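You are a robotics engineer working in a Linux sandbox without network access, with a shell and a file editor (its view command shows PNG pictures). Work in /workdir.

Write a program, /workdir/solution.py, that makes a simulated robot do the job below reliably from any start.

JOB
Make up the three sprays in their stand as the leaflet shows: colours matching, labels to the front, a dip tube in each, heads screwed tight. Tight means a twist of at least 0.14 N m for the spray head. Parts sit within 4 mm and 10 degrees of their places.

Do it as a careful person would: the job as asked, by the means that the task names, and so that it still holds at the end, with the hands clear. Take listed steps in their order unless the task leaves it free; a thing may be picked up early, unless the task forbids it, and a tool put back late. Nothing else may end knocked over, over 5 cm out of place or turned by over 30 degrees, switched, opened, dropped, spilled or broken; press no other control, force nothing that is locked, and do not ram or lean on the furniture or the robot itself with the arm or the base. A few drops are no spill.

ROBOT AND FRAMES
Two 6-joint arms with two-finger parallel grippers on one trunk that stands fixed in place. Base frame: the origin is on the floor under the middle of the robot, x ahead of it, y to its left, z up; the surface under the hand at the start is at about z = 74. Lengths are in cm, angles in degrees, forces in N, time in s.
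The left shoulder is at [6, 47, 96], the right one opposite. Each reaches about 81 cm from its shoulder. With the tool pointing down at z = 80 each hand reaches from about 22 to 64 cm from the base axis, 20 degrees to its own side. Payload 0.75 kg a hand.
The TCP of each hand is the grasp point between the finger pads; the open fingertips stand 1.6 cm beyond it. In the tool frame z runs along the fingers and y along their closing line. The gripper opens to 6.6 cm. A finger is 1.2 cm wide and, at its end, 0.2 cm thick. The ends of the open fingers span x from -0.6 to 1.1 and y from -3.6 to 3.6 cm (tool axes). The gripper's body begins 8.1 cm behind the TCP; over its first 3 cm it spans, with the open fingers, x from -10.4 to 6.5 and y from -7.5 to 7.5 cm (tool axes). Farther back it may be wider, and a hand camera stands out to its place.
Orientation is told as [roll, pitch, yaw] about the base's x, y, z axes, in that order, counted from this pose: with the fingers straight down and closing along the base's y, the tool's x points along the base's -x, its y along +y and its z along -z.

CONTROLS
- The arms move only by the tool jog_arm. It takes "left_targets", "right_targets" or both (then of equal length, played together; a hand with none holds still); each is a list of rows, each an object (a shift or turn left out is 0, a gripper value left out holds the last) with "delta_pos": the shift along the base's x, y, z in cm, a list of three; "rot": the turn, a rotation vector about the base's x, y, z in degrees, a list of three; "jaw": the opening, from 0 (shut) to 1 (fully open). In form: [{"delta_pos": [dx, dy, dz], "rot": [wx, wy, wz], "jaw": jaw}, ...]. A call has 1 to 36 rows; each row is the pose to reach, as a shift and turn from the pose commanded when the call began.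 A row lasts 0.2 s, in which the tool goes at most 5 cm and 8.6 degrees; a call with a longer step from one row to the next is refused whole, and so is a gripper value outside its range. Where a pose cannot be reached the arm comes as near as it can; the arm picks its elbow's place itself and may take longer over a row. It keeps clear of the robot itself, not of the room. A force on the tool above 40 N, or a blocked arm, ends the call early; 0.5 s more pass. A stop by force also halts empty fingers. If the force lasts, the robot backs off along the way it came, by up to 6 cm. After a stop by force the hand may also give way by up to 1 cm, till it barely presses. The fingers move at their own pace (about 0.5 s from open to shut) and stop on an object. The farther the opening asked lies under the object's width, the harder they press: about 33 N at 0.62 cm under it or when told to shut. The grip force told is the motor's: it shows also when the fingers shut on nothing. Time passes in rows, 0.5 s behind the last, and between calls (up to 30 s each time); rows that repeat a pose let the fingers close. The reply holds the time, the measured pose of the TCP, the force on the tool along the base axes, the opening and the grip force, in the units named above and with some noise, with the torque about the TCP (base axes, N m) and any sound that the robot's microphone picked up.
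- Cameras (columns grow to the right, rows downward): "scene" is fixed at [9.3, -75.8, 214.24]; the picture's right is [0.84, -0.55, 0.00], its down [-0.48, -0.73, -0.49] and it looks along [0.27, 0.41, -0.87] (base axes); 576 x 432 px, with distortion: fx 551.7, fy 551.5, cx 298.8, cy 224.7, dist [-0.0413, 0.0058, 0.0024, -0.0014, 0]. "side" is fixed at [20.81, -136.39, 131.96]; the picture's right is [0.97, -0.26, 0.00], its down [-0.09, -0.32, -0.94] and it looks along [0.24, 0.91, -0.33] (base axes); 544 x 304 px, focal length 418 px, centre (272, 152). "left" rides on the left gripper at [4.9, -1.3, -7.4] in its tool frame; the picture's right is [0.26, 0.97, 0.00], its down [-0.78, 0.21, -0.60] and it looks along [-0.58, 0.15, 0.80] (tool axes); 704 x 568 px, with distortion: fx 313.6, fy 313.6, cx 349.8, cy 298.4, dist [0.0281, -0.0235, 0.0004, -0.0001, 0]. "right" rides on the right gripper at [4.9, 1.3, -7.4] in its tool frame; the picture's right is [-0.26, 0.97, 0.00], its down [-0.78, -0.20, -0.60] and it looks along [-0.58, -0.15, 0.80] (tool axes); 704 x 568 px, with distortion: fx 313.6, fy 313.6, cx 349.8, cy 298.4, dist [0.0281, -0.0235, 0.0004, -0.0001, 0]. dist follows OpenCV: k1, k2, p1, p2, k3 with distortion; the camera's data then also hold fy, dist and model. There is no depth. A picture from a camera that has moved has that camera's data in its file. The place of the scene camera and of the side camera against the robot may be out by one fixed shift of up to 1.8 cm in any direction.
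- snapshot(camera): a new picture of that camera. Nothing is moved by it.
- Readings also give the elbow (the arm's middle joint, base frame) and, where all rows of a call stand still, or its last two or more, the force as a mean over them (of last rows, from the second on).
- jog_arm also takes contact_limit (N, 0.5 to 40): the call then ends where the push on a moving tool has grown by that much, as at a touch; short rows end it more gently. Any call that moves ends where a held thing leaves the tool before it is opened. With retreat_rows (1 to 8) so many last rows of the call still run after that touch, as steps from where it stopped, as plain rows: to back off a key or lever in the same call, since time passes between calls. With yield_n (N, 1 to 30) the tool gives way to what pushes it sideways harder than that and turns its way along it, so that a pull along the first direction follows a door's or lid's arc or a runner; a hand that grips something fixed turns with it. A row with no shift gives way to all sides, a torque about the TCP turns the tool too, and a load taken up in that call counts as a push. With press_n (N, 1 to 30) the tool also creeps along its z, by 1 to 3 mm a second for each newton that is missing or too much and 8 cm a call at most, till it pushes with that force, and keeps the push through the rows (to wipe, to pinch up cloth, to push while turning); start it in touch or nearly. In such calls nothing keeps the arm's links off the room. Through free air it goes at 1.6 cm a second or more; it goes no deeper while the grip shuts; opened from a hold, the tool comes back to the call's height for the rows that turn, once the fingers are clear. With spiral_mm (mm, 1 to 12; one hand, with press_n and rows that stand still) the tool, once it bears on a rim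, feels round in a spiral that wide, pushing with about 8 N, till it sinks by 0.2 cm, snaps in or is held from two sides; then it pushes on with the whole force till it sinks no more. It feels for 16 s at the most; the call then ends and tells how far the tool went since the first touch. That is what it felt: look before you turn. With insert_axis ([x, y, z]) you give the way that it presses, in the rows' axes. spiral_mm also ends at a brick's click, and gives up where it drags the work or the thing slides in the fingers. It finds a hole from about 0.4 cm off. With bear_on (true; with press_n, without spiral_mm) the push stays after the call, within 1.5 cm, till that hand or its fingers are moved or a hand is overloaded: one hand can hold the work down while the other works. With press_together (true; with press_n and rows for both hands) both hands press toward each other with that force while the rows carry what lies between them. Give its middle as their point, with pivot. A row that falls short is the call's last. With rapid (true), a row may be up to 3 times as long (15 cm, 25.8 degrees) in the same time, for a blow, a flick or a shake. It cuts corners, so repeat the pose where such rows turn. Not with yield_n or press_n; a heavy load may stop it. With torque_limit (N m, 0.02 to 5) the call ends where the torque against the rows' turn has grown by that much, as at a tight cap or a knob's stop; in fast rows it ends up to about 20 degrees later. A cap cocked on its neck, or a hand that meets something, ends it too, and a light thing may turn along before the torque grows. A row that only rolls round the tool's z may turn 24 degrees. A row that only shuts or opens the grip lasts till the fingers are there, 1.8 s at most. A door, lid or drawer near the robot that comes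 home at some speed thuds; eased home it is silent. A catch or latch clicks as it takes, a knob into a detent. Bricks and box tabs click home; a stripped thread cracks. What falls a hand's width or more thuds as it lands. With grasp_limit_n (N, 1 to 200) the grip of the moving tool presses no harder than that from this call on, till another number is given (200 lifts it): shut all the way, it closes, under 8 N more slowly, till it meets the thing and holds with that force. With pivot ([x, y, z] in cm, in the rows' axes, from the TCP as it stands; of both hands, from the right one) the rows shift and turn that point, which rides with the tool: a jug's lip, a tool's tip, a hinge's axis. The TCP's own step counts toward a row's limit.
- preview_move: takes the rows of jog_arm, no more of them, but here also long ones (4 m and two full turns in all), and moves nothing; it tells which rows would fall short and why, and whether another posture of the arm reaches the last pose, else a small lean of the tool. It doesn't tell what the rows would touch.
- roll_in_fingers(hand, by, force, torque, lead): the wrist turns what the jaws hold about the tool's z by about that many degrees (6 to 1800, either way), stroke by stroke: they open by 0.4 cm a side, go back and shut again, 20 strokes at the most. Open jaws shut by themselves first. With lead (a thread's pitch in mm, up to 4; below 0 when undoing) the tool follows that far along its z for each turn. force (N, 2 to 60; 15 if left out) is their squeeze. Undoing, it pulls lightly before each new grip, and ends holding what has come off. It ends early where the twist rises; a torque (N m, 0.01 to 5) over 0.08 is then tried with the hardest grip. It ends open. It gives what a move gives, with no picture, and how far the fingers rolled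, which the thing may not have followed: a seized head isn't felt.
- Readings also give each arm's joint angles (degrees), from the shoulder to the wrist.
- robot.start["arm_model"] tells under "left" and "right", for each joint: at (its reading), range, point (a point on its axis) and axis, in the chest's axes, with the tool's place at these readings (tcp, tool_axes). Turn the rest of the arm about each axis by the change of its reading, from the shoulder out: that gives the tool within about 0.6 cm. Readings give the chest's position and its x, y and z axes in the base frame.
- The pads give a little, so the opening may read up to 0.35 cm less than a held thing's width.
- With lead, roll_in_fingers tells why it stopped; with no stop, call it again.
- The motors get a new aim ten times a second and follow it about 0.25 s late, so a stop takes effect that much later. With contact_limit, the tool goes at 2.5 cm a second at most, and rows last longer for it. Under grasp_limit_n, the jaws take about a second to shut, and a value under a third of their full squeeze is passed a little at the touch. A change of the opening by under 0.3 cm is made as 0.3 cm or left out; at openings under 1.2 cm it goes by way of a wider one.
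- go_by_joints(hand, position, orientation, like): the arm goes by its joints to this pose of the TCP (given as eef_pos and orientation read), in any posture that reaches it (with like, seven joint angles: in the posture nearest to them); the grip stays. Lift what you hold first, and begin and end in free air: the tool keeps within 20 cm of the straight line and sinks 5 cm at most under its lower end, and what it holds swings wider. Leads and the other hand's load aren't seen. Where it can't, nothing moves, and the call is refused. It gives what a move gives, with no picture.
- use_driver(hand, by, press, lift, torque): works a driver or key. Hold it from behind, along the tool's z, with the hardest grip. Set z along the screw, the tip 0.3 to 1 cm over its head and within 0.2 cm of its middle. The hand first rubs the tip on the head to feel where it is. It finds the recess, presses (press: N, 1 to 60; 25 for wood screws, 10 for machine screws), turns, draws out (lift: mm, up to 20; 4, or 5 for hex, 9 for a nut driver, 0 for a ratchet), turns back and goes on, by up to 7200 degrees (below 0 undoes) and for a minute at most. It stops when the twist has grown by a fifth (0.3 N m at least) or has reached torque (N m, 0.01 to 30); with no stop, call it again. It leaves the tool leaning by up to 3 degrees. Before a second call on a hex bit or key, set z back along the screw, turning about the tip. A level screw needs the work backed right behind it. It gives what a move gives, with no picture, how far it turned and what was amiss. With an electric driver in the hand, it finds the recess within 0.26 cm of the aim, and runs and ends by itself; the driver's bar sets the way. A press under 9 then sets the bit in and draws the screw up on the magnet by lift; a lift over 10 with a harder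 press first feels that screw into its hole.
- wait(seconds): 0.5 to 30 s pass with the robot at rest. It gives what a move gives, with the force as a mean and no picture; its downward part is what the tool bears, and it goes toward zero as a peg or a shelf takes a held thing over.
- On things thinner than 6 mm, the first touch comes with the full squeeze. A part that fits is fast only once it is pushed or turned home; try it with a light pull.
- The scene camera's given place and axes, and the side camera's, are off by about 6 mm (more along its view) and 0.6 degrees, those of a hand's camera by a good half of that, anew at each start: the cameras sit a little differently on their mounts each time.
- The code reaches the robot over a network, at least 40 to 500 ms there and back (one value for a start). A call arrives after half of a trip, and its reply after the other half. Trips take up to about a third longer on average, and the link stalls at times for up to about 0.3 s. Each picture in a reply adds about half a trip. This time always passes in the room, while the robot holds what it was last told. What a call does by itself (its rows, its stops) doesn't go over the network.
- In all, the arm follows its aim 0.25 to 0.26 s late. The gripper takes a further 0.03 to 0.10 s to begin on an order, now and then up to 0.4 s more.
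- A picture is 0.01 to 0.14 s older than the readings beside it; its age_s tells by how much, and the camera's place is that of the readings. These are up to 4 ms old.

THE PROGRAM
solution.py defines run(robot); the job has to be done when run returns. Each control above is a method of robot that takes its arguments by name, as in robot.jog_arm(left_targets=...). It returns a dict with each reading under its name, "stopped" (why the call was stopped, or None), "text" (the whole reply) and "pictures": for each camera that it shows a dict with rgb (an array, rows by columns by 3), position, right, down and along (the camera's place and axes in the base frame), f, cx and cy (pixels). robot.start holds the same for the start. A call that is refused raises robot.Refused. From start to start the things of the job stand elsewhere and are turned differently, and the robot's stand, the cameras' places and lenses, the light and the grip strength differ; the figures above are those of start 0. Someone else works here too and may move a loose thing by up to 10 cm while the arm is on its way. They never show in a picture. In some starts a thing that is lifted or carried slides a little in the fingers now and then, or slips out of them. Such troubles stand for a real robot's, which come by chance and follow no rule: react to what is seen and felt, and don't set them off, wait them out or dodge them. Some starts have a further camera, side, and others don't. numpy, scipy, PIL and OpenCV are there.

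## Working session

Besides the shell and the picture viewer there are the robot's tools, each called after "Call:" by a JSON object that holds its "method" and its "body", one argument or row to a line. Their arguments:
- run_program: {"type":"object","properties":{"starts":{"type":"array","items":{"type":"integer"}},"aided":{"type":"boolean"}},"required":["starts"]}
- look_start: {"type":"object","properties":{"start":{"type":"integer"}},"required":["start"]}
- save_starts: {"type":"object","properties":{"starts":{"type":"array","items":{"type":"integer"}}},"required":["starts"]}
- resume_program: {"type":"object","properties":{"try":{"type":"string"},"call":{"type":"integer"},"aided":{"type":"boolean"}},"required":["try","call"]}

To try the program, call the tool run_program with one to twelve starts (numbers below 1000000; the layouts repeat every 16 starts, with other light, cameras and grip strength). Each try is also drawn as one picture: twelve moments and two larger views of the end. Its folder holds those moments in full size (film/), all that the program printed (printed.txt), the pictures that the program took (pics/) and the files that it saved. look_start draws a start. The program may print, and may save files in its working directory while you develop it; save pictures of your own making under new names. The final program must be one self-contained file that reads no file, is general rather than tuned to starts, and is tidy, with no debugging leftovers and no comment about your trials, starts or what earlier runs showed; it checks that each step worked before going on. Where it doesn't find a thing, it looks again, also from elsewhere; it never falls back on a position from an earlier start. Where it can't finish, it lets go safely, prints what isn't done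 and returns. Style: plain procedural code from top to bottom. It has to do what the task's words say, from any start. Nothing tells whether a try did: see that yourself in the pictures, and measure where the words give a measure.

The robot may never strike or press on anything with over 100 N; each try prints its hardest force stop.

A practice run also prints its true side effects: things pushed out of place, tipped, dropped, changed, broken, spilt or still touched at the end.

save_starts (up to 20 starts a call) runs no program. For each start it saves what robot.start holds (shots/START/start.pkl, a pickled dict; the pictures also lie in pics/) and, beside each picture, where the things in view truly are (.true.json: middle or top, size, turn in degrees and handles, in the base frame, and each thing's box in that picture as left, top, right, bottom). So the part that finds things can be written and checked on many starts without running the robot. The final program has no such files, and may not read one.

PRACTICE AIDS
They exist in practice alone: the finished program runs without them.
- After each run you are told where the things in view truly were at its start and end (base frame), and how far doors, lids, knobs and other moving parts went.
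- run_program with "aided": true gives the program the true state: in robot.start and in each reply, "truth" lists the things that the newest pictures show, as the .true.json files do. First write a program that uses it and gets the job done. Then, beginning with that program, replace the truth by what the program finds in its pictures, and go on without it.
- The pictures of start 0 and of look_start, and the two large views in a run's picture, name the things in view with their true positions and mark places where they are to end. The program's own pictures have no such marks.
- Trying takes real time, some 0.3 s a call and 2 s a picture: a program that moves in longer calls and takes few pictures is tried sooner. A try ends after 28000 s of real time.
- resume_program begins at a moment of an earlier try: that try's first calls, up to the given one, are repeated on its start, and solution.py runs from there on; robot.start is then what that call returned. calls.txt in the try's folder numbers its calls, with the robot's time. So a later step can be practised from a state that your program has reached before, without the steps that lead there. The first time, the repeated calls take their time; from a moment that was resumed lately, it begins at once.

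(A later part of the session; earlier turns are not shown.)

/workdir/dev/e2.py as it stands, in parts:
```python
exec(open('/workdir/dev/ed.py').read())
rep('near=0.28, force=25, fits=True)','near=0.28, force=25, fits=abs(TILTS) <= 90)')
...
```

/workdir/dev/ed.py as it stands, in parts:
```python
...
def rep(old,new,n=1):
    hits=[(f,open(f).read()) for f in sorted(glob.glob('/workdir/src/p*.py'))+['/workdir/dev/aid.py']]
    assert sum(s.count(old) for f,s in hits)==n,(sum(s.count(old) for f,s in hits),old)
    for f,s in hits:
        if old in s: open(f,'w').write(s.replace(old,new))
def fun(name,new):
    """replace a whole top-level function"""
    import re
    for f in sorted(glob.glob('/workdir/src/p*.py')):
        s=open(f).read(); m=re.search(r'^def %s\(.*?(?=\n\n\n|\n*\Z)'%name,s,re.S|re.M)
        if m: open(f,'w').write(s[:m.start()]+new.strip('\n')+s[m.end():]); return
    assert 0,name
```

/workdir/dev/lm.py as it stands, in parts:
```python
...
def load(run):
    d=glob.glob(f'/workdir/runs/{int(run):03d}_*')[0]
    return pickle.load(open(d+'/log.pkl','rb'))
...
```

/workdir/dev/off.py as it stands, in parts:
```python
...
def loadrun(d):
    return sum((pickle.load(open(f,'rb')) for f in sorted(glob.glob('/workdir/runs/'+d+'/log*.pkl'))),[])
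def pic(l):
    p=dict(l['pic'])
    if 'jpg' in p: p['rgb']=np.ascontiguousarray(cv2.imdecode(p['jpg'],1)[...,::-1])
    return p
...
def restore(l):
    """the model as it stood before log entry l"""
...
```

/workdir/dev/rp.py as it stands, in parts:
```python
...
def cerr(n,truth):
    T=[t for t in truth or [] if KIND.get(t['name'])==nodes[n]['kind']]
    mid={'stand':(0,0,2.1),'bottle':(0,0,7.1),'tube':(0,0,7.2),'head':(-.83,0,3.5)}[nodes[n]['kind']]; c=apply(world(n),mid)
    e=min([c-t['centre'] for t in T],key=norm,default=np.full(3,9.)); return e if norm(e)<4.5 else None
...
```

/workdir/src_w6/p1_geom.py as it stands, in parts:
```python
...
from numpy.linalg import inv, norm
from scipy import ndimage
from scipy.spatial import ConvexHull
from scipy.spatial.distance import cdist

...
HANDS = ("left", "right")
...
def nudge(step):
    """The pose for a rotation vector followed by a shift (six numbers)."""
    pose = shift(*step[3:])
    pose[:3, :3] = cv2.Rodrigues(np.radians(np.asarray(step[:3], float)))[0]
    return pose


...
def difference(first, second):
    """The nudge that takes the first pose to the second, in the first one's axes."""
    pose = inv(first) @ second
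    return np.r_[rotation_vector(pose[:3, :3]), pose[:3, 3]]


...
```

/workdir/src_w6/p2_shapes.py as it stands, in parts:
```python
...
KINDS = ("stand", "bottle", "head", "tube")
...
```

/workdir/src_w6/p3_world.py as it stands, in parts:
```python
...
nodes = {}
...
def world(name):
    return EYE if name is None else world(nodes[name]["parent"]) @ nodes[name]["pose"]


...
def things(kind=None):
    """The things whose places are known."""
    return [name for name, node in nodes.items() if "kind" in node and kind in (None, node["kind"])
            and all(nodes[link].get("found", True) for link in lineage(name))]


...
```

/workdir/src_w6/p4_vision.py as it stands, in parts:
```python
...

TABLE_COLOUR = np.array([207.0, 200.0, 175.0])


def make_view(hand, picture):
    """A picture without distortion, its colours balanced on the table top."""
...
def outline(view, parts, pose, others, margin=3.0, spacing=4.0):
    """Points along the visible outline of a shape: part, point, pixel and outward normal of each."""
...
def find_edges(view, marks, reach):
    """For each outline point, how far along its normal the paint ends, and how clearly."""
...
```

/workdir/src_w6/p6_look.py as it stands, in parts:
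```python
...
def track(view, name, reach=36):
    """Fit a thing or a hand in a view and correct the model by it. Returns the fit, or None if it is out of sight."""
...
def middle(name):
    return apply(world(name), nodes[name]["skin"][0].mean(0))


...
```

```bash
cd /workdir && cat src/p8_job.py; cat dev/aid.py dev/rp.py dev/rp.sh dev/off.py dev/ed.py dev/mk.sh
```

```text
# ---------------------------------------------------------------- drawing the stand closer
# The heads are screwed on from straight above by the right hand, and the tubes come from the left one,
# so every pocket has to be within the right hand's reach and one of them within the left hand's too.

# Places on the table are complex numbers here: the stand is its middle and the direction from blue to pink.

POCKETS = np.array([-PITCH, 0, PITCH])
FOOTPRINT = np.r_[np.linspace(-15.8, 15.8, 10) - 4j, np.linspace(-15.8, 15.8, 10) + 4j, -15.8, 15.8]
WAYS = np.exp(1j * np.radians(np.arange(0, 360, 15)))
LENGTHS = np.arange(0, 25, 2.0)


def stand_place():
    return flat(world("stand")[:3, 3]), flat(world("stand")[:3, 0])


def stand_poses(middles, alongs):
    poses = turn(2, np.angle(alongs, deg=True))
    poses[..., :3, 3] = np.stack([middles.real, middles.imag, np.full(middles.shape, TABLE)], -1)
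    return poses


def overreach(middles, alongs):
    """By how much a stand lies beyond easy reach."""
    left, right = (abs(np.multiply.outer(POCKETS, alongs) + middles - flat(SHOULDER[hand])) for hand in HANDS)
    return np.max([right.max(0) - 53.5, 28 - right.min(0), left.min(0) - 56], 0).clip(0)


def pulls(middles, alongs, free):
    """Where stands go when pulled by a pocket, by stand, pocket, way and length, and whether they stay on the bare table.

    Pulled at an end, a stand trails behind the hand like a cart; pulled in the middle, it keeps its direction."""
    pockets = POCKETS[:, None, None]
    along, trail = alongs[:, None, None] + 0 * pockets[..., 0] * WAYS, []
    for _ in LENGTHS:
        trail.append(along)
        for _ in range(2):
            along = along + np.sign(pockets[..., 0]) * WAYS / 21
            along = along / abs(along)
    trail = np.stack(trail, -1)
    hitches = middles[:, None, None, None] + pockets * trail[..., :1] + WAYS[:, None] * LENGTHS
    points = (hitches - pockets * trail)[..., None] + trail[..., None] * FOOTPRINT - flat(CELLS[0])
    spare = ndimage.map_coordinates(free, [points.real, points.imag], order=1)
    good = (spare >= np.minimum(spare[..., :1, :] - 0.4 + 0.1 * LENGTHS[:, None], 1.5)).all(-1)
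    good &= (np.sign(pockets) * WAYS[:, None] / trail).real > -0.3
    return hitches - pockets * trail, trail, hitches, np.logical_and.accumulate(good, -1)


def pull_grips(pocket):
    return shift(POCKETS[pocket]) @ grips("stand")[HOLDS["stand"]["fits"]]


def pull_efforts(poses, good):
    """The cost of the pulls of one stand, by pocket, way, length, hand and grip."""
    costs = np.full((*good.shape, 2, 22), np.inf)
    for pocket, side in itertools.product(range(3), range(2)):
        options, hand = pull_grips(pocket), HANDS[side]
        fit_to_begin = np.isfinite(effort(hand, poses[pocket, 0, 0] @ options, 0, ["stand"]))
        chosen = good[pocket, :, :, None] & fit_to_begin
        tools = (poses[pocket, :, :, None] @ options)[chosen]
        costs[pocket, :, :, side][chosen] = effort(hand, tools, 0, ["stand"]) + 3 * ramp(np.nan_to_num(posture(hand, tools)[:, 2]), 70, 30)
    return np.maximum.accumulate(costs, 2) + np.tile(TILTS[:11] / 30, 2) ** 2


def plan_pull():
    """The first of up to three pulls that bring the stand within reach, and the overreach that is left after all."""
    balls = np.vstack([apply(world(name), nodes[name]["balls"][:, :3]) for name in things() if "stand" not in lineage(name)] + [[0, 0, 99]])
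    from_things = cdist(CELLS[:, :2], balls[::3, :2]).min(1).reshape(CHART_SIZE)
    free = np.minimum(state["free"], from_things - 1)
    middles, alongs = (np.array([number]) for number in stand_place())
    spent, firsts, best = np.zeros(1), None, (4 * overreach(middles, alongs)[0], None, middles[0], alongs[0])
    for _ in range(3):
        middles, alongs, hitches, good = pulls(middles, alongs, free)
        if firsts is None:
            poses = stand_poses(middles[0], alongs[0])
            efforts = pull_efforts(poses, good[0])
            costs, firsts = efforts.min((-1, -2))[None], np.arange(good.size)
        else:
            far = np.min([np.maximum.accumulate(abs(hitches - flat(SHOULDER[hand])), -1) for hand in HANDS], 0)
            near = np.minimum.accumulate(from_things[cells_at(np.stack([hitches.real, hitches.imag], -1))], -1)
            costs = np.where(good & (far < 64), 1 + 5 * ramp(far, 52, 64) + 4 * ramp(near, 12, 5), np.inf)
            firsts = np.repeat(firsts, good[0].size)
        costs = costs + spent[:, None, None, None] + 3 + LENGTHS * np.array([0.12, 0.25, 0.12])[:, None, None]
        kept = (np.isfinite(costs) & (LENGTHS > 2)).ravel()
        if not kept.any():
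            break
        middles, alongs, spent, firsts = (values.ravel()[kept] for values in (middles, alongs, costs, firsts))
        beyond = overreach(middles, alongs)
        k = (spent + 4 * beyond).argmin()
        if spent[k] + 4 * beyond[k] < best[0]:
            best = spent[k] + 4 * beyond[k], firsts[k], middles[k], alongs[k]
        order = np.argsort(spent + 0.5 * beyond)
        rounded = np.rint([middles.real / 2.5, middles.imag / 2.5, np.angle(alongs, deg=True) / 10])[:, order]
        order = order[np.sort(np.unique(rounded, axis=1, return_index=True)[1])[:200]]
        middles, alongs, spent, firsts = middles[order], alongs[order], spent[order], firsts[order]
    plan = {"cost": best[0], "left": overreach(*best[2:]), "end": best[2:], "path": None}
    if best[1] is not None:
        pocket, way, length = np.unravel_index(best[1], poses.shape[:3])
        side, grip = divmod(efforts[pocket, way, length].argmin(), 22)
        plan.update(hand=HANDS[side], grip=pull_grips(pocket)[grip], pocket=pocket, path=poses[pocket, way, :length + 1])
    return plan


def pull(hand, grip, pocket, path):
    """Draw the stand along a path by one of its pockets; the soft arm trails, so it aims ahead by what it falls short."""
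    grasp(hand, "stand", "stand", grip)
    hitch, in_hand = np.array([POCKETS[pocket], 0, 0, 1]), inv(world(hand)) @ world("stand")
    tools, lead = path @ inv(path[0]) @ world(hand), np.zeros(3)
    for poses in [tools[1:]] + [tools[-1:]] * 3:
        stop = follow(hand, shift(*lead) @ poses, 0.7, touch=True)
        short = (tools[-1] - world(hand))[:3, 3] * (1, 1, 0)
        note("pulled", short, state["reading"][hand + "_ft_force"], finger_gap(hand), stop)
        lead += short
        if stop or norm(short) < 0.8 or norm(lead) > 6 or not is_holding(hand, "stand"):
            break
    reached = world(hand) @ in_hand @ hitch
    pose = path[norm(path @ hitch - reached, axis=1).argmin()]
    relax(hand)
    set_fingers(hand, OPEN)
    reset_node("stand", None, shift(*(reached - pose @ hitch)[:2]) @ pose, np.zeros(6))
    unsettle("stand", world("stand") @ shift(POCKETS[pocket]), (0.1, 0.1, 4, 0.6, 0.4, 0.03))
    draw_back(hand)
    go_and_see([hand], apply(world("stand"), (0, 0, 2)), range(0, 360, 30), (50, 65), ["stand"])
    if not seen(look(hand), "stand"):
        raise Trouble("the stand is not where it was pulled to")


def draw_stand_closer():
    """Make one pull, or clear a bottle out of the stand's way. Returns whether anything could be done."""
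    plan = plan_pull()
    if in_hand():
        return plan["path"] is not None and set_aside(in_hand()[0])
    loose = [name for name in things("bottle") if not nodes[name]["parent"]]
    loose.sort(key=lambda name: abs(flat(middle(name)) - stand_place()[0]))
    for names in [[name] for name in loose] + [loose] if plan["left"] > 1 else []:
        memory = remember()
        for name in names:
            nodes[name]["found"] = False
        without = plan_pull()
        recall(memory)
        if without["cost"] < plan["cost"] - 5 and without["path"] is not None:
            poses = np.array([*without["path"], stand_poses(*without["end"])])
            swept = flat(poses[:, None, :3, 3]) + flat(poses[:, None, :3, 0]) * FOOTPRINT
            leg = plan_aside(names[0], swept.ravel())
            if leg[0] < LAST_RESORT:
                carry(names[0], leg)
                return True
    if plan["path"] is not None:
        note("pull", plan["hand"], plan["pocket"], len(plan["path"]), plan["path"][0][:2, 3], "to", plan["path"][-1][:2, 3],
             "yaw %.0f cost %.1f left %.1f tilt %.0f" % (heading(plan["path"][-1][:3, 0]), plan["cost"], plan["left"], lean(-plan["grip"][:3, 2])))
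        pull(plan["hand"], plan["grip"], plan["pocket"], plan["path"])
    return plan["path"] is not None


# ---------------------------------------------------------------- the job

def read_front(name):
    """Look at a face of a bottle or of the stand until it is clear which one is its front."""
    for _ in range(3):
        if abs(nodes[name]["front"]) < 0.5 and nodes[name]["parent"] not in HANDS:
            pose = world(name)
            upright = lean(pose[:3, 2]) < 45
            bearings = heading(pose[:3, 1]) + np.add.outer((0, 180), (-35, -18, 0, 18, 35)).ravel() + state["chance"].uniform(-8, 8)
            hand = go_and_see(HANDS, apply(pose, (0, 0, 6)), bearings, (25, 35, 45) if upright else (55, 70), family(name))
            if hand and missed(look(hand), name):
                raise Trouble("the %s is not where it was" % name)
    if nodes[name]["front"] < 0:
        flip(name)


def in_hand():
    return [held(hand) for hand in HANDS if held(hand)]


def set_aside(name):
    """Stand a held thing on the table. Returns whether there was a place for it."""
    leg = plan_aside(name, stand_place()[0] + stand_place()[1] * FOOTPRINT)
    if np.isfinite(leg[0]):
        carry(name, leg)
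    return np.isfinite(leg[0])


def bottle_is_set(name):
    return name in things() and nodes[name]["parent"] == "stand" and (nodes[name]["pose"][0, 0] * nodes[name]["front"] >= 0 or has_tube(name))


def has_tube(bottle):
    return any(nodes[name]["parent"] == bottle for name in things("tube"))


def head_is_set(name):
    """Whether a head is on its thread, or sits on its bottle turned as it has to be when the screwing begins."""
    node = nodes[name]
    return node["parent"] == node["colour"] + " bottle" and (node["turned"] != 0 or abs(difference(HEAD_START, node["pose"])[2]) < 5)


def open_moves():
    """The things that may be put into a seat now, with these seats: bottles, then tubes, then heads, from the right."""
    bottles = sorted(things("bottle"), key=lambda name: -norm(apply(world("stand"), seats(name)[0][1][:3, 3]) - SHOULDER["left"]))
    moves = [(name, *seats(name)[0]) for name in bottles if not bottle_is_set(name)]
    for k, bottle in enumerate(bottles):
        if not moves and not has_tube(bottle):
            moves = [(name, bottle, TUBE_SEAT) for name in things("tube") if nodes[name]["parent"] not in bottles[:k]]
    heads = [(nodes[bottle]["colour"] + " head", bottle, HEAD_START) for bottle in bottles]
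    return moves or [move for move in heads if not (head_is_set(move[0]) and nodes[move[0]]["tight"])]


def next_step():
    """Do the next thing that the job needs. Returns False when nothing is left."""
    lost = [name for name in nodes if "kind" in nodes[name] and name not in things()]
    if lost:
        raise Trouble("the %s is not to be seen" % lost[0])
    read_front("stand")
    moves = open_moves()
    if not moves:
        return False
    if overreach(*stand_place()) > 2 and draw_stand_closer():
        return True
    moves = [move for move in moves if move[0] in in_hand() or not in_hand()]
    if not moves:
        return set_aside(in_hand()[0])
    legs = {}
    for name, parent, pose in moves:
        kind = nodes[name]["kind"]
        if kind == "head" and head_is_set(name):
            tighten(name)
            return True
        if kind == "bottle":
            read_front(name)
        legs[name] = plan_carry(name, parent, pose)
        if kind != "tube" and legs[name][0] < LAST_RESORT:
            break
    carry(*min(legs.items(), key=lambda item: item[1][0]))
    return True


def get_clear():
    """After trouble: keep what is still held, forget what has slipped, and draw the empty hands back."""
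    take_reading(state["robot"].wait(seconds=0.5))
    for hand in HANDS:
        if held(hand) and not is_holding(hand, held(hand)):
            nodes[held(hand)].update(found=False, parent=None)
        if not held(hand) and finger_gap(hand) < 6.4:
            set_fingers(hand, OPEN)
        if not held(hand) and world(hand)[2, 3] < 98 and clearance(hand, joints(hand), hand_balls(OPEN), alone=True) < 2.5:
            draw_back(hand)


def not_done():
    faults = []
    for colour in COLOURS:
        bottle, head = colour + " bottle", colour + " head"
        if not bottle_is_set(bottle):
            faults.append("the %s is not in its pocket with its label to the front" % bottle)
        if not has_tube(bottle):
            faults.append("the %s has no dip tube" % bottle)
        if head not in things() or not head_is_set(head) or not nodes[head]["tight"]:
            faults.append("the %s is not screwed tight" % head)
        elif head_error(head) > 10:
            faults.append("the %s is turned from its place" % head)
    return faults


def work(robot):
    add_thing("stand", "stand")
    for k, colour in enumerate(COLOURS):
        add_thing(colour + " bottle", "bottle", colour)
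        add_thing(colour + " head", "head", colour)
        add_thing("dip tube %d" % (k + 1), "tube")
    troubles = (Trouble, robot.Refused, np.linalg.LinAlgError)
    steps = 0
    for _ in range(16):
        try:
            get_clear()
            survey()
            before = steps
            while steps < 80 and next_step():
                steps += 1
            if steps == before:
                break
        except troubles as trouble:
            note("TROUBLE", trouble)
    for hand in HANDS:
        try:
            if held(hand):
                set_aside(held(hand))
            park(hand)
        except troubles as trouble:
            note("TROUBLE", trouble)
    faults = not_done()
    print("Not done: " + "; ".join(faults) + "." if faults else "The three sprays are made up.")


# ---- development aids
import pickle, time, traceback, zlib
np.set_printoptions(precision=2, suppress=True, linewidth=200)
LOG=[]; NOTES=[]; CALLS=[]
def P(p,o=(0,0,0)): return shift(*p)@turn(2,o[2])@turn(1,o[1])@turn(0,o[0])@DOWN
def save():
    [pickle.dump(LOG[k:k+150],open('log%d.pkl'%(k//150),'wb')) for k in range(0,len(LOG),150)]; pickle.dump(CALLS,open('calls.pkl','wb')); open('notes.txt','w').write('\n'.join(NOTES)+'\n')
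def tpose(t):
    M=shift(t['centre'][0],t['centre'][1],t['foot_top_z'][0])@turn(2,t['yaw'])
    return M@shift(0.83) if t['name']=='spray head' else M
KIND={'spray stand':'stand','refill bottle':'bottle','dip tube':'tube','spray head':'head'}
def note(*a):
    s='c%s t%.0f '%(getattr(state['robot'],'n',0),state['reading']['time_s'])+' '.join(map(str,a)); NOTES.append(s)
    if a[0]=='TROUBLE': print(s[:150]); NOTES.append(traceback.format_exc(limit=-6))
    if a[0] in('lowered','placed') and state.get('truth'): NOTES.append('        '+terr(a[1]))
    if state.get('echo'): print(s)
def snap_model(): return dict(nodes={n:{k:v for k,v in d.items() if k not in('parts','balls','skin')}|({'tints':np.median(d['tints'],0)[None].repeat(300,0)} if 'tints' in d else {}) for n,d in nodes.items()},cov=state['cov'].copy(),slack=dict(state['slack']),more={k:state[k] for k in('heights','free','surveys') if k in state})
class Spy:
    """logs the pictures with the model as it stood before each"""
    def __init__(s,robot): s.r=robot; s.start=robot.start; s.Refused=robot.Refused; s.n=0
    def __getattr__(s,k):
        def f(**a):
            r=getattr(s.r,k)(**a); s.n+=1
            if r.get('truth') is not None: state['truth']=r['truth']
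            CALLS.append((s.n,k,{q:(v if not q.endswith('targets') else (len(v),v[-1])) for q,v in a.items()},{q:v for q,v in r.items() if q not in('pictures','text','truth')}))
            if 'out of reach' in r['text']: note('REACH',[l[:400] for l in r['text'].split('\n') if 'out of reach' in l])
            if r.get('stopped'): note('STOP',r['stopped'][:150])
            for l in r['text'].split('\n'):
                if any(w in l for w in('thud','crack','click','heard','sound')): note('SOUND',l[:150])
            if k=='snapshot':
                pic=dict(r['pictures'][a['camera']]); pic['jpg']=cv2.imencode('.jpg',pic.pop('rgb')[...,::-1],[cv2.IMWRITE_JPEG_QUALITY,93,cv2.IMWRITE_JPEG_SAMPLING_FACTOR,cv2.IMWRITE_JPEG_SAMPLING_FACTOR_444])[1]
                f=__import__('sys')._getframe(); tag=[]
                while f and f.f_code.co_name!='run': tag.append(f.f_code.co_name); f=f.f_back
                LOG.append(dict(tag='<'.join(t for t in tag if t not in('f','photograph','look','<listcomp>','work','next_step','go','carry')),cam=a['camera'],pic=pic,read={k:v for k,v in state['reading'].items() if k not in('pictures','arm_model')},truth=r.get('truth'),model=snap_model(),call=s.n))
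            return r
        return f
_look=look
def look(h):
    F=_look(h); LOG[-1]['fits']={n:(f['count'],round(float(f['share']),2),round(f['surprise'],1)) for n,f in F.items() if f}
    NOTES.append('   #%d c%d %s %s: '%(len(LOG)-1,LOG[-1]['call'],h[0],LOG[-1]['tag'])+' '.join('%s(%d %.2f %.1f)'%(''.join(w[0] for w in n.split()),*f) for n,f in LOG[-1]['fits'].items()))
    return F
def go(robot): work(robot)
def run(robot):
    begin(Spy(robot)); t0=time.process_time()
    try: go(state['robot'])
    except Exception as e:
        traceback.print_exc(limit=-4); NOTES.append(traceback.format_exc())
    finally: print('end t%.0f cpu%.0f calls%d pics%d'%(state['reading']['time_s'],time.process_time()-t0,state['robot'].n,len(LOG))); LOG.append(dict(tag='end',cam=None,model=snap_model())); save()
def terr(n):
    T=[t for t in state['truth'] if KIND.get(t['name'])==nodes[n]['kind']]
    if not T: return 'no truth'
    mid={'stand':(0,0,2.1),'bottle':(0,0,7.1),'tube':(0,0,7.2),'head':(-.83,0,3.5)}[nodes[n]['kind']]; c=apply(world(n),mid)
    t=min(T,key=lambda t:norm(c-t['centre'])); return 'true %s y%s t%s z%s | est-true %s y%.1f t%.1f'%(t['centre'],t['yaw'],t['tilt'],t['foot_top_z'],c-t['centre'],wrap(heading(world(n)[:3,0])-t['yaw']),lean(world(n)[:3,2]))
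"""replay of the aiming at seats: python3 dev/rp.py out run..."""
exec(open('/workdir/dev/off.py').read())
if os.environ.get('X'): exec(os.environ['X'])
def cerr(n,truth):
    T=[t for t in truth or [] if KIND.get(t['name'])==nodes[n]['kind']]
    mid={'stand':(0,0,2.1),'bottle':(0,0,7.1),'tube':(0,0,7.2),'head':(-.83,0,3.5)}[nodes[n]['kind']]; c=apply(world(n),mid)
    e=min([c-t['centre'] for t in T],key=norm,default=np.full(3,9.)); return e if norm(e)<4.5 else None
def sequences(L):
    for i,l in enumerate(L):
        if l['tag'].startswith('pick'):
            j=i+1
            if not L[j]['tag'].startswith('lower'): continue
            while L[j+1]['tag'].startswith('aim<lower'):
                a,b=L[j]['read'],L[j+1]['read']; h=l['cam']
                if j>i+4 and b[h+'_eef_pos'][2]>a[h+'_eef_pos'][2]+0.5: break
                j+=1
            if j>i+1: yield i,j
def replay(L,i,j,verbose=False):
    restore(L[i]); h=L[i]['cam']; n=held(h); first=True; e=ep=None
    for k in range(i,j+1):
        l=L[k]; take_reading(l['read'])
        if l['tag'].startswith('aim') and L[k-1]['cam']==h:
            if first: loosen(n,3,0.3); first=False
            add_doubt(n,(0.3,0.3,0.3,0.04,0.04,0.04))
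        v=make_view(l['cam'],pic(l))
        par=min([m for m in things() if m!=n and nodes[m]['kind']==('stand' if nodes[n]['kind']=='bottle' else 'bottle')],key=lambda m:abs(flat(middle(m)-middle(n))))
        F={m:follow_up(v,m) for kind in KINDS for m in things(kind) if m in(n,par,'stand')}
        a,b=cerr(n,l['truth']),cerr(par,l['truth'])
        e=a if a is not None else e; ep=b if b is not None else ep
        if verbose: print(k,l['cam'],{m:(f['count'],round(float(f['share']),2),round(f['surprise'],1),round(float(f.get('weakest',1)),2)) for m,f in F.items() if f},a,b)
        if verbose is not True and verbose: verbose(k,v,F)
    return n,nodes[n]['hold'],(e-ep if e is not None and ep is not None else np.full(3,np.nan)),abs(flat(middle(par)-middle(n)))
if sys.argv[0].endswith('rp.py'):
    R=[]
    for r in sys.argv[2:]:
        L=loadrun(r)
        for i,j in sequences(L): R.append((r,i,j,*replay(L,i,j),len({l['cam'] for l in L[i:j+1]})))
    pickle.dump(R,open(sys.argv[1],'wb'))
#!/bin/bash
cd /workdir; export OMP_NUM_THREADS=1 OPENBLAS_NUM_THREADS=1
R=($(cd runs; ls -d ${2:-021}_start*)); H=$((${#R[@]}/2))
python3 dev/rp.py /tmp/$1_a.pkl ${R[@]:0:$H} & python3 dev/rp.py /tmp/$1_b.pkl ${R[@]:$H}; wait
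python3 - <<F
import pickle,numpy as np
np.set_printoptions(precision=2,suppress=True)
R=pickle.load(open('/tmp/$1_a.pkl','rb'))+pickle.load(open('/tmp/$1_b.pkl','rb'))
for h in('bottle','body','tube','head'):
    S=[r for r in R if r[4]==h and np.isfinite(r[5][0])]; e=np.array([np.hypot(*r[5][:2]) for r in S]); z=np.array([r[5][2] for r in S])
    if S: print(h,len(S),'xy',np.percentile(e,[50,90,100]),'z',np.percentile(z,[0,10,50,90,100]),' '.join('%s:%d-%d(%.2f)'%(S[k][0][9:],S[k][1],S[k][2],e[k]) for k in np.argsort(-e)[:6]))
F
"""offline loading of the solution's parts"""
import sys,glob,pickle,os
sys.path.insert(0,'/workdir/dev')
from lm import mont
for f in sorted(glob.glob('/workdir/src/p*.py'))+['/workdir/dev/aid.py']: exec(compile(open(f).read(),f,'exec'),globals())
class Fake:
    n=0
    class Refused(Exception): pass
    def __init__(s,start): s.start=start
def loadrun(d):
    return sum((pickle.load(open(f,'rb')) for f in sorted(glob.glob('/workdir/runs/'+d+'/log*.pkl'))),[])
def pic(l):
    p=dict(l['pic'])
    if 'jpg' in p: p['rgb']=np.ascontiguousarray(cv2.imdecode(p['jpg'],1)[...,::-1])
    return p
def beginlog(L):
    st=dict(L[0]['read']); st['pictures']={}
    base=L[0]['read']
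    for h in HANDS:
        l=[l for l in L if l['cam']==h][0]; p=dict(l['pic'])
        Q=lambda r: np.array(r[h+'_joint angles'])[[0,1,3,4,5,6]]
        C=forward(h,Q(base))@inv(forward(h,Q(l['read'])))@camera_pose(p)
        p.update(position=C[:3,3],right=C[:3,0],down=C[:3,1],along=C[:3,2]); st['pictures'][h]=p
    begin(Fake(st))
_SH={}
def restore(l):
    """the model as it stood before log entry l"""
    M=l['model']; nodes.clear(); nodes.update({n:dict(d) for n,d in M['nodes'].items()}); state.update(M.get('more',{}))
    state.update(robot=Fake(None),cov=M['cov'].copy(),slack=dict(M['slack']),chance=np.random.default_rng(0),truth=l.get('truth'))
    if 'read' in l: state['reading']=l['read']
    for n,d in nodes.items():
        if 'kind' in d:
            k=d['kind'],d['colour']
            for q,v in dict(tries=0,turned=0.,way=1,tight=False,undone=False).items(): d.setdefault(q,v)
            if k not in _SH: p=shape_of(*k); _SH[k]=p,shape_balls(p),shape_skin(p,d['paint'])
            d['parts'],d['balls'],d['skin']=_SH[k]
def drawfits(view,fs,sc=1,gain=1.2,polys=()):
    im=cv2.resize((255*np.clip(view['image']/255.,0,1)**(1/gain)).astype(np.uint8),None,fx=sc,fy=sc,interpolation=cv2.INTER_CUBIC)
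    for p in polys: cv2.polylines(im,[np.int32((p+.5)*sc)],True,(0,255,255))
    for f in fs:
        if f is None: continue
        for p,g in zip(f['marks']['pixel'],f['hits']):
            p=(p+.5)*sc-.5; cv2.circle(im,(int(round(p[0])),int(round(p[1]))),1,(255,255,0) if g else (255,0,0),-1)
    return im
def cropfit(view,f,sc=2,w=400,h=400,fs=None):
    S=f['marks']['pixel']; c=((S.max(0)+S.min(0))/2).astype(int); im=np.pad(drawfits(view,fs or [f],sc),((h,h),(w,w),(0,0)))
    return im[sc*c[1]+h//2:sc*c[1]+h*3//2,sc*c[0]+w//2:sc*c[0]+w*3//2][::-1,::-1]
def addall():
    add_thing('stand','stand')
    for k,c in enumerate(COLOURS): add_thing(c+' bottle','bottle',c); add_thing(c+' head','head',c); add_thing('dip tube %d'%(k+1),'tube')
import glob
def rep(old,new,n=1):
    hits=[(f,open(f).read()) for f in sorted(glob.glob('/workdir/src/p*.py'))+['/workdir/dev/aid.py']]
    assert sum(s.count(old) for f,s in hits)==n,(sum(s.count(old) for f,s in hits),old)
    for f,s in hits:
        if old in s: open(f,'w').write(s.replace(old,new))
def fun(name,new):
    """replace a whole top-level function"""
    import re
    for f in sorted(glob.glob('/workdir/src/p*.py')):
        s=open(f).read(); m=re.search(r'^def %s\(.*?(?=\n\n\n|\n*\Z)'%name,s,re.S|re.M)
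        if m: open(f,'w').write(s[:m.start()]+new.strip('\n')+s[m.end():]); return
    assert 0,name
#!/bin/bash
cd /workdir; cat src/p*.py dev/aid.py "$@" > solution.py; python3 -m pyflakes solution.py 2>/dev/null; python3 -c "import ast;ast.parse(open('solution.py').read())"
```

```bash
cd /workdir && cat dev/slips.py dev/v.py dev/n.sh dev/z.py dev/h.py; ls runs | sed 's/_start.*//' | uniq -c | tr '\n' ' '; df -h /workdir | tail -1; cat > /tmp/e.py <<'E'
exec(open('/workdir/dev/ed.py').read())
fun('fit','''
def fit(view, parts, expected, prior, others, reach=36, start=np.zeros(6)):
    """Fit a shape's outline to the picture; expected is its pose in the camera, prior the covariance of that.

    A seventh unknown takes up by how much blur moves all edges outward, which would otherwise pass for nearness."""
    pose = expected @ nudge(start)
    slopes = outline(view, parts, pose, others)["slope"]
    if len(slopes) < 12:
        return None
    reach = min(reach, 5 + 2.5 * np.sqrt(np.percentile(((slopes @ prior) * slopes).sum(1), 80)))
    stiffness = block_diag(inv(prior), EDGE_DOUBT ** -2)
    for reach in [r for r in (36, 26, 18, 13, 9, 6) if r <= reach + 2] + [4, 3, 3]:
        marks = outline(view, parts, pose, others, 3 + reach / 3)
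        offsets, weights = find_edges(view, marks, reach)
        slopes, step, scale = np.c_[marks["slope"], np.ones(len(offsets))], np.zeros(7), max(0.8, reach / 3)
        pull = stiffness[:, :6] @ difference(expected, pose)
        for width, power in ((2, 1), (1, 1), (1, 2), (1, 2), (1, 2)):
            trust = weights / (1 + ((offsets - slopes @ step) / (scale * width)) ** 2) ** power / (2 * scale) ** 2
            information = slopes.T @ (slopes * trust[:, None]) + stiffness
            step = np.linalg.solve(information, slopes.T @ (trust * offsets) - pull)
        pose = pose @ nudge(step[:6])
    good = (weights > 0.2) & (abs(offsets - slopes @ step) < 1.5)
    bias = step[6]
    step, missed = difference(expected, pose), np.where(marks["paint"] == "white", 0.5, 1)[~good].sum()
    return {"pose": pose, "step": step, "cov": inv(information)[:6, :6], "count": len(good), "good": good.sum(), "missed": missed,
            "share": good.sum() / max(good.sum() + missed, 1), "surprise": math.sqrt(step @ stiffness[:6, :6] @ step), "marks": marks, "hits": good, "bias": bias}
''')
rep("TABLE_COLOUR = np.array([207.0, 200.0, 175.0])\n","TABLE_COLOUR = np.array([207.0, 200.0, 175.0])\nEDGE_DOUBT = 1.0\n")
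rep("from scipy import ndimage\n","from scipy import ndimage\nfrom scipy.linalg import block_diag\n")
E
python3 /tmp/e.py; dev/rp.sh a1 021; X="EDGE_DOUBT=0.01" dev/rp.sh b0 017;  dev/rp.sh b1 017
```

```text
import re,glob,sys
for f in sorted(sum((glob.glob('/workdir/runs/%s_*/notes.txt'%a) for a in sys.argv[1:]),[])):
    cur=None
    for l in open(f):
        m=re.match(r'c\d+ t\d+ carry (\w+ \w+(?: \d)?) (left|right) (\w+) to (.*) cost',l)
        if m: cur=''.join(w[0] for w in m[1].split()); info=l.strip(); h=m[2][0]
        m=re.match(r'   (#\d+ c\d+) (\w) (pick|lower<place|aim<lower<place): (.*)',l)
        if m and cur and m[2]==h:
            q=re.search(cur+r'\((\d+) ([\d.]+) ([\d.]+)\)',m[4])
            if not q or float(q[2])<.6 or float(q[3])>2.3: print(f.split('/')[3],m[1],m[3],q and q[0],'|',info[info.index('carry')+6:])
"""python3 dev/v.py run idx[:name] ...  -> m.png with fits"""
exec(open('/workdir/dev/off.py').read())
def redo(L,i):
    l=L[i]; restore(l); v=make_view(l['cam'],pic(l)); return v,{n:follow_up(v,n) for k in KINDS for n in things(k)}
if sys.argv[0].endswith('v.py'):
    ims=[]; L=None
    for a in sys.argv[1:]:
        if 'start' in a: L=loadrun(a); continue
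        i,*n=a.split(':'); v,F=redo(L,int(i))
        print(i,L[int(i)]['tag'],{k:(f['count'],round(f['share'],2),round(f['surprise'],1)) for k,f in F.items() if f})
        if n:
            n=[k for k in F if ''.join(w[0] for w in k.split())==n[0] or k[-1]==n[0]][0]; ims.append(cropfit(v,F[n],2,640,560,list(F.values())))
        else: ims.append(drawfits(v,F.values())[4:564,32:672][::-1,::-1])
    while len(ims)%2 and len(ims)>1: ims.append(ims[0]*0)
    cv2.imwrite('/workdir/m.png',(np.vstack([np.hstack(ims[k:k+2]) for k in range(0,len(ims),2)]))[...,::-1])
#!/bin/bash
grep -v '^    [a-z~^]\|^Traceback\|^<run_path\|^$\|^ *[~^]*$' /workdir/runs/$1/notes.txt | sed 's/  File "solution.py", line [0-9]*, in /   in /' | awk '/^   in /{printf "%s", $2"<"; p=1; next} p{print ""; p=0} {print}'
"""python3 dev/z.py run idx:name:z ... zoomed raw crop round a point of a thing's axis, with the prior outline"""
exec(open('/workdir/dev/off.py').read())
ims=[]
for a in sys.argv[1:]:
    if 'start' in a: L=loadrun(a); continue
    i,n,z=a.split(':'); l=L[int(i)]; restore(l); v=make_view(l['cam'],pic(l))
    n=[k for k in things() if ''.join(w[0] for w in k.split())==n or k[-1]==n][0]
    restore(L[int(i)+1]); take_reading(l['read'])
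    p=locate(v,apply(world(n),[(0,0,float(z))]))[0][0].astype(int)
    m=outline(v,nodes[n]['parts'],inv(world(v['camera']))@world(n),screens(v,[n])); m={'marks':m,'hits':np.zeros(len(m['pixel']),bool)}
    sc=5; im=np.pad(drawfits(v,[m],sc),((200,200),(200,200),(0,0)))
    ims.append(im[sc*p[1]:sc*p[1]+400,sc*p[0]:sc*p[0]+400][::-1,::-1])
while len(ims)%3: ims.append(ims[0]*0)
cv2.imwrite('/workdir/m.png',(np.vstack([np.hstack(ims[k:k+3]) for k in range(0,len(ims),3)]))[...,::-1])
"""python3 dev/h.py run name a b : estimate and truth of a thing along the log"""
exec(open('/workdir/dev/off.py').read())
L=loadrun(sys.argv[1])
for i in range(int(sys.argv[3]),int(sys.argv[4])):
    l=L[i]; restore(L[i+1]); take_reading(l['read']); state['truth']=l['truth']
    n=[k for k in nodes if 'kind' in nodes[k] and (''.join(w[0] for w in k.split())==sys.argv[2] or k[-1]==sys.argv[2])][0]
    s=sensitivity(n,world(n)) - sensitivity(l['cam'],world(n))
    print(i,'c%d'%l['call'],l['cam'][0],l['tag'][:18],l.get('fits',{}).get(n),terr(n),np.sqrt(np.diag(s@state['cov']@s.T)))
      1 002       1 003       1 005       1 006       3 007       5 008       1 009       1 010       1 011       1 012       1 013       1 014      12 015       4 016      12 017       1 018       1 019       1 020      12 021 /dev/vda        252G  4.2G   78G   6% /
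bottle 56 xy [0.14 0.31 2.83] z [-0.41 -0.28 -0.12 -0.02  0.03] 62:22-27(2.83) 62:34-39(2.75) 60:24-29(0.52) 61:13-18(0.40) 60:49-56(0.37) 73:91-96(0.31)
body 6 xy [0.14 0.29 0.3 ] z [-0.38 -0.29 -0.16 -0.05 -0.  ] 69:48-53(0.30) 67:39-44(0.28) 85:53-60(0.14) 74:12-15(0.14) 73:34-37(0.13) 89:29-32(0.11)
tube 53 xy [0.08 0.16 0.28] z [-0.24 -0.12  0.    0.1   0.24] 69:108-113(0.28) 85:107-112(0.27) 85:129-134(0.21) 69:133-138(0.18) 74:123-128(0.16) 62:190-195(0.16)
head 28 xy [0.09 0.15 0.22] z [-0.02  0.01  0.05  0.12  0.13] 85:152-157(0.22) 68:205-210(0.18) 63:221-230(0.15) 62:273-278(0.15) 69:177-182(0.14) 61:137-142(0.13)
bottle 12 xy [0.2  0.46 0.52] z [-0.53 -0.49 -0.29 -0.12 -0.09] 48:57-60(0.52) 50:25-28(0.46) 50:50-53(0.40) 50:40-44(0.35) 50:33-35(0.27) 53:23-26(0.24)
tube 9 xy [0.13 0.19 0.23] z [-0.1  -0.09 -0.05  0.06  0.09] 50:69-72(0.23) 50:77-80(0.17) 50:58-63(0.17) 48:101-106(0.13) 50:85-90(0.13) 48:73-76(0.13)
head 6 xy [0.11 0.14 0.15] z [-0.    0.02  0.09  0.13  0.15] 48:153-158(0.15) 48:112-119(0.13) 50:119-124(0.12) 48:134-139(0.11) 50:138-143(0.10) 50:96-101(0.08)
bottle 12 xy [0.22 0.4  0.44] z [-0.44 -0.4  -0.27 -0.11  0.03] 48:57-60(0.44) 50:25-28(0.41) 50:50-53(0.37) 50:40-44(0.27) 50:33-35(0.26) 53:23-26(0.22)
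tube 9 xy [0.12 0.19 0.23] z [-0.22 -0.17 -0.06  0.04  0.07] 50:77-80(0.23) 50:58-63(0.18) 48:73-76(0.13) 50:85-90(0.12) 48:101-106(0.12) 48:82-85(0.10)
head 6 xy [0.08 0.11 0.12] z [-0.03 -0.01  0.09  0.14  0.15] 48:153-158(0.12) 48:112-119(0.11) 48:134-139(0.09) 50:138-143(0.08) 50:119-124(0.07) 50:96-101(0.07)
```

```bash
cd /workdir && cat > /tmp/b.py <<'E'
exec(open('/workdir/dev/off.py').read())
import collections
B=collections.defaultdict(list)
for r in sys.argv[1:]:
    L=loadrun(r)
    for l in L[8:-1:2]:
        if not l['tag'].startswith(('aim','pick')): continue
        restore(l); v=make_view(l['cam'],pic(l))
        for k in KINDS:
            for n in things(k):
                d=norm(middle(n)-world(v['camera'])[:3,3])
                if d>40: continue
                f=track(v,n)
                if f and f['sound'] and f['good']>30: B[k,int(d>16)+int(d>25),nodes[n]['parent'] in HANDS].append(f['bias'])
for k in sorted(B): print(k,len(B[k]),np.percentile(B[k],[2,16,50,84,98]))
E
export OMP_NUM_THREADS=1; python3 /tmp/b.py 021_start6{0,3,8,9} > /tmp/o1 & python3 /tmp/b.py 021_start{73,74,85,89} > /tmp/o2; wait; paste /tmp/o1 /tmp/o2;  X="EDGE_DOUBT=2" dev/rp.sh a2 021; X="EDGE_DOUBT=0.5" dev/rp.sh a3 021
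```

```text
('bottle', 0, False) 4 [-0.52 -0.51 -0.27  0.2   0.39]	('bottle', 0, False) 18 [-0.6  -0.23  0.05  0.16  0.31]
('bottle', 0, True) 10 [-1.03 -0.86 -0.55 -0.33 -0.24]	('bottle', 0, True) 20 [-1.53 -1.29 -0.86 -0.6  -0.09]
('bottle', 1, False) 88 [-0.25 -0.11  0.07  0.18  0.44]	('bottle', 1, False) 77 [-0.33 -0.16 -0.    0.14  0.34]
('bottle', 1, True) 13 [-1.41 -0.81 -0.31  0.08  0.18]	('bottle', 1, True) 16 [-1.39 -0.34 -0.15  0.07  0.24]
('bottle', 2, False) 79 [-0.47 -0.06  0.05  0.2   0.27]	('bottle', 2, False) 78 [-0.41 -0.2  -0.01  0.1   0.31]
('bottle', 2, True) 26 [-0.93 -0.32 -0.09  0.13  0.33]	('bottle', 2, True) 17 [-1.05 -0.82 -0.54 -0.18  0.16]
('head', 0, False) 94 [-0.58 -0.32  0.08  0.34  0.55]	('head', 0, False) 46 [-0.57 -0.29 -0.06  0.28  0.59]
('head', 0, True) 25 [-0.52 -0.34 -0.15  0.31  0.59]	('head', 0, True) 7 [-0.06 -0.05  0.15  0.52  0.77]
('head', 1, False) 16 [-0.27 -0.17 -0.03  0.31  0.42]	('head', 1, False) 35 [-0.07  0.    0.11  0.38  0.51]
('head', 1, True) 4 [0.33 0.35 0.39 0.64 0.83]	('head', 1, True) 7 [-0.01  0.15  0.21  0.31  0.36]
('head', 2, False) 37 [-0.18  0.01  0.08  0.18  0.29]	('head', 2, False) 44 [-0.13 -0.1   0.03  0.24  0.41]
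('head', 2, True) 9 [0.17 0.26 0.42 0.5  0.55]	('head', 2, True) 4 [0.03 0.08 0.22 0.38 0.45]
('stand', 0, False) 8 [-0.62 -0.55 -0.07  0.45  0.79]	('stand', 0, False) 8 [-0.87 -0.51 -0.34  0.58  0.78]
('stand', 1, False) 28 [-0.28 -0.16  0.04  0.27  0.51]	('stand', 1, False) 20 [-0.15 -0.04  0.17  0.31  0.5 ]
('stand', 2, False) 166 [-0.23 -0.05  0.05  0.17  0.41]	('stand', 2, False) 154 [-0.68 -0.16  0.06  0.17  0.29]
('tube', 0, False) 32 [-1.24 -0.29  0.    0.36  0.59]	('tube', 0, False) 22 [-0.42 -0.22  0.07  0.22  0.51]
('tube', 0, True) 39 [-0.6  -0.16  0.07  0.25  0.62]	('tube', 0, True) 32 [-0.68 -0.1   0.04  0.33  1.08]
('tube', 1, False) 37 [-0.51 -0.27  0.08  0.37  0.5 ]	('tube', 1, False) 38 [-0.54 -0.23  0.13  0.38  0.61]
('tube', 1, True) 4 [0.42 0.56 0.79 0.83 0.83]	('tube', 1, True) 12 [0.18 0.6  0.9  1.22 1.25]
('tube', 2, False) 6 [-0.25 -0.09  0.13  0.31  0.35]	('tube', 2, False) 14 [-0.35 -0.18 -0.02  0.2   0.32]
bottle 56 xy [0.12 0.25 2.78] z [-0.27 -0.22 -0.08 -0.01  0.07] 62:22-27(2.78) 62:34-39(2.65) 60:24-29(0.43) 61:13-18(0.38) 85:23-28(0.27) 60:49-56(0.26)
body 6 xy [0.21 0.28 0.29] z [-0.17 -0.17 -0.03  0.01  0.02] 69:48-53(0.29) 67:39-44(0.28) 85:53-60(0.26) 73:34-37(0.16) 89:29-32(0.12) 74:12-15(0.09)
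tube 53 xy [0.08 0.16 0.27] z [-0.23 -0.14 -0.02  0.1   0.29] 69:108-113(0.27) 85:107-112(0.25) 85:129-134(0.23) 69:133-138(0.18) 62:190-195(0.17) 74:123-128(0.16)
head 28 xy [0.1  0.17 0.23] z [-0.03  0.01  0.05  0.11  0.14] 85:152-157(0.23) 63:221-230(0.19) 68:205-210(0.18) 62:273-278(0.16) 70:132-137(0.14) 63:268-273(0.14)
bottle 56 xy [0.15 0.42 2.85] z [-0.67 -0.35 -0.14 -0.01  0.12] 62:22-27(2.85) 62:34-39(2.80) 60:24-29(0.56) 62:138-145(0.47) 61:13-18(0.46) 60:49-56(0.44)
body 6 xy [0.2  0.31 0.31] z [-0.2  -0.2  -0.13 -0.04 -0.02] 69:48-53(0.31) 67:39-44(0.30) 85:53-60(0.25) 74:12-15(0.15) 73:34-37(0.12) 89:29-32(0.10)
tube 53 xy [0.09 0.19 0.42] z [-0.28 -0.08  0.03  0.12  0.23] 69:87-92(0.42) 69:108-113(0.32) 63:63-70(0.31) 85:107-112(0.29) 70:74-79(0.24) 85:129-134(0.19)
head 28 xy [0.08 0.14 0.23] z [-0.01  0.01  0.06  0.12  0.13] 85:152-157(0.23) 68:205-210(0.19) 68:174-177(0.14) 69:177-182(0.14) 61:137-142(0.14) 62:273-278(0.13)
```

```bash
cd /workdir && cat > /tmp/e.py <<'E'
exec(open('/workdir/dev/ed.py').read())
rep("EDGE_DOUBT = 1.0","EDGE_DOUBT = 1.8")
rep('''    bias = step[6]
    step, missed = difference(expected, pose), np.where(marks["paint"] == "white", 0.5, 1)[~good].sum()
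''','''    bias = step[6]
    step, misses = difference(expected, pose), np.where(marks["paint"] == "white", 0.5, 1) * ~good
    missed = misses.sum()
    weakest = eigvalsh(*(slopes.T @ (slopes * counted[:, None]) / 4 + stiffness for counted in (good, good + misses)))[0]
''')
rep('"bias": bias}','"bias": bias, "weakest": weakest}')
rep("import block_diag","import block_diag, eigvalsh")
E
python3 /tmp/e.py; cat > /tmp/b.py <<'E'
exec(open('/workdir/dev/off.py').read())
sys.argv[0]='x'; exec(open('/workdir/dev/rp.py').read().split('\n',2)[2])
B=[]
for r in sys.argv[2:]:
    L=loadrun(r)
    for i,l in enumerate(L[:-1]):
        if i<8 or l['tag'].startswith('survey'): continue
        restore(l); v=make_view(l['cam'],pic(l))
        for k in KINDS:
            for n in things(k):
                d=norm(middle(n)-world(v['camera'])[:3,3])
                if d>45: continue
                f=track(v,n)
                if f and f['sound']: e=cerr(n,l['truth']); B.append((r,i,n,k,nodes[n]['parent'] in HANDS,f['count'],f['share'],f['weakest'],np.nan if e is None else norm(e),d))
pickle.dump(B,open(sys.argv[1],'wb'))
E
export OMP_NUM_THREADS=1; python3 /tmp/b.py /tmp/o1 021_start6{0,2,3,8} & python3 /tmp/b.py /tmp/o2 021_start{73,74,85,89}; wait; cat > /tmp/c.py <<'E'
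import pickle,numpy as np
np.set_printoptions(precision=2,suppress=True)
B=pickle.load(open('/tmp/o1','rb'))+pickle.load(open('/tmp/o2','rb'))
for k in('stand','bottle','head','tube'):
  for h in(0,1):
    S=[b for b in B if b[3]==k and b[4]==h]
    if S: print(k,h,len(S),np.percentile([b[7] for b in S],[0,1,5,20,50]),' '.join('%s:%d(%d %.2f %.2f e%.1f)'%(b[0][9:],b[1],*b[5:9]) for b in sorted(S,key=lambda b:b[7])[:28 if k=='stand' else 8]))
E
python3 /tmp/c.py
```

```text
stand 0 1269 [0.   0.06 0.17 0.38 0.61] 62:14(328 0.59 0.00 e1.8) 62:12(360 0.67 0.00 e1.8) 62:13(347 0.66 0.00 e1.8) 62:11(357 0.59 0.00 e1.7) 62:15(261 0.64 0.01 e2.4) 62:91(57 0.58 0.04 e2.2) 62:89(70 0.59 0.04 e2.2) 62:93(57 0.65 0.05 e2.2) 89:37(238 0.60 0.05 e0.3) 62:31(197 0.94 0.06 e2.4) 63:54(177 0.56 0.06 e0.7) 74:32(148 0.80 0.06 e0.5) 62:81(70 0.66 0.06 e2.2) 62:34(211 0.68 0.06 e2.3) 62:56(85 0.76 0.06 e2.2) 60:29(132 0.62 0.07 e0.3) 68:13(251 0.77 0.07 e1.0) 73:46(218 0.65 0.07 e0.4) 62:87(62 0.63 0.07 e2.2) 62:33(158 0.65 0.07 e2.3) 62:85(70 0.70 0.07 e2.2) 73:131(114 0.58 0.07 e0.2) 63:9(326 0.56 0.07 e0.8) 60:107(25 0.72 0.08 e0.3) 62:62(83 0.67 0.09 e2.2) 60:175(54 0.65 0.09 e0.3) 68:29(333 0.74 0.09 e1.1) 68:16(325 0.70 0.09 e1.1)
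bottle 0 1746 [0.03 0.11 0.37 0.66 0.89] 68:43(151 0.59 0.03 e1.1) 60:23(192 0.55 0.04 e0.7) 60:22(149 0.57 0.04 e0.7) 85:20(53 0.72 0.05 e0.7) 85:102(31 0.74 0.06 e0.6) 62:258(40 0.62 0.07 e0.6) 85:86(54 0.80 0.07 e0.6) 68:34(133 0.67 0.08 e1.1)
bottle 1 424 [0.03 0.05 0.09 0.23 0.41] 62:110(69 0.55 0.03 e0.5) 62:151(38 0.61 0.03 e1.3) 85:55(49 0.59 0.04 e0.8) 73:55(77 0.57 0.04 e0.3) 62:155(39 0.59 0.05 e1.4) 73:57(76 0.55 0.05 e0.4) 73:59(76 0.55 0.05 e0.4) 85:79(144 0.65 0.05 e0.8)
head 0 1126 [0.07 0.24 0.36 0.62 0.86] 60:184(43 0.57 0.07 e0.3) 85:180(156 0.75 0.18 e0.4) 62:66(42 0.60 0.19 e0.6) 62:62(44 0.77 0.20 e0.6) 62:108(74 0.77 0.21 e0.5) 62:234(121 0.69 0.22 e0.6) 62:110(74 0.76 0.22 e0.6) 63:285(93 0.76 0.22 e0.7)
head 1 170 [0.12 0.14 0.3  0.42 0.52] 85:193(150 0.69 0.12 e0.7) 85:172(159 0.68 0.13 e0.7) 68:145(179 0.72 0.15 e1.3) 74:227(169 0.72 0.25 e0.4) 60:198(105 0.69 0.26 e0.5) 74:223(176 0.75 0.26 e0.4) 63:255(61 0.66 0.27 e0.6) 68:186(138 0.80 0.29 e1.1)
tube 0 730 [0.06 0.16 0.35 0.58 0.88] 68:35(135 0.74 0.06 e1.2) 89:128(40 0.62 0.08 e0.2) 89:127(40 0.62 0.10 e0.2) 74:11(21 0.65 0.10 e0.8) 73:77(64 0.80 0.14 e0.9) 73:83(71 0.80 0.15 e0.8) 89:12(61 0.72 0.16 e0.3) 89:14(73 0.64 0.16 e0.3)
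tube 1 286 [0.01 0.04 0.1  0.23 0.75] 68:108(144 0.69 0.01 e0.7) 73:153(39 0.68 0.03 e2.3) 73:151(39 0.63 0.04 e2.3) 89:194(150 0.58 0.04 e1.6) 89:195(159 0.80 0.05 e1.6) 85:95(41 0.78 0.07 e0.5) 89:176(81 0.62 0.07 e3.0) 89:184(83 0.57 0.07 e2.9)
```

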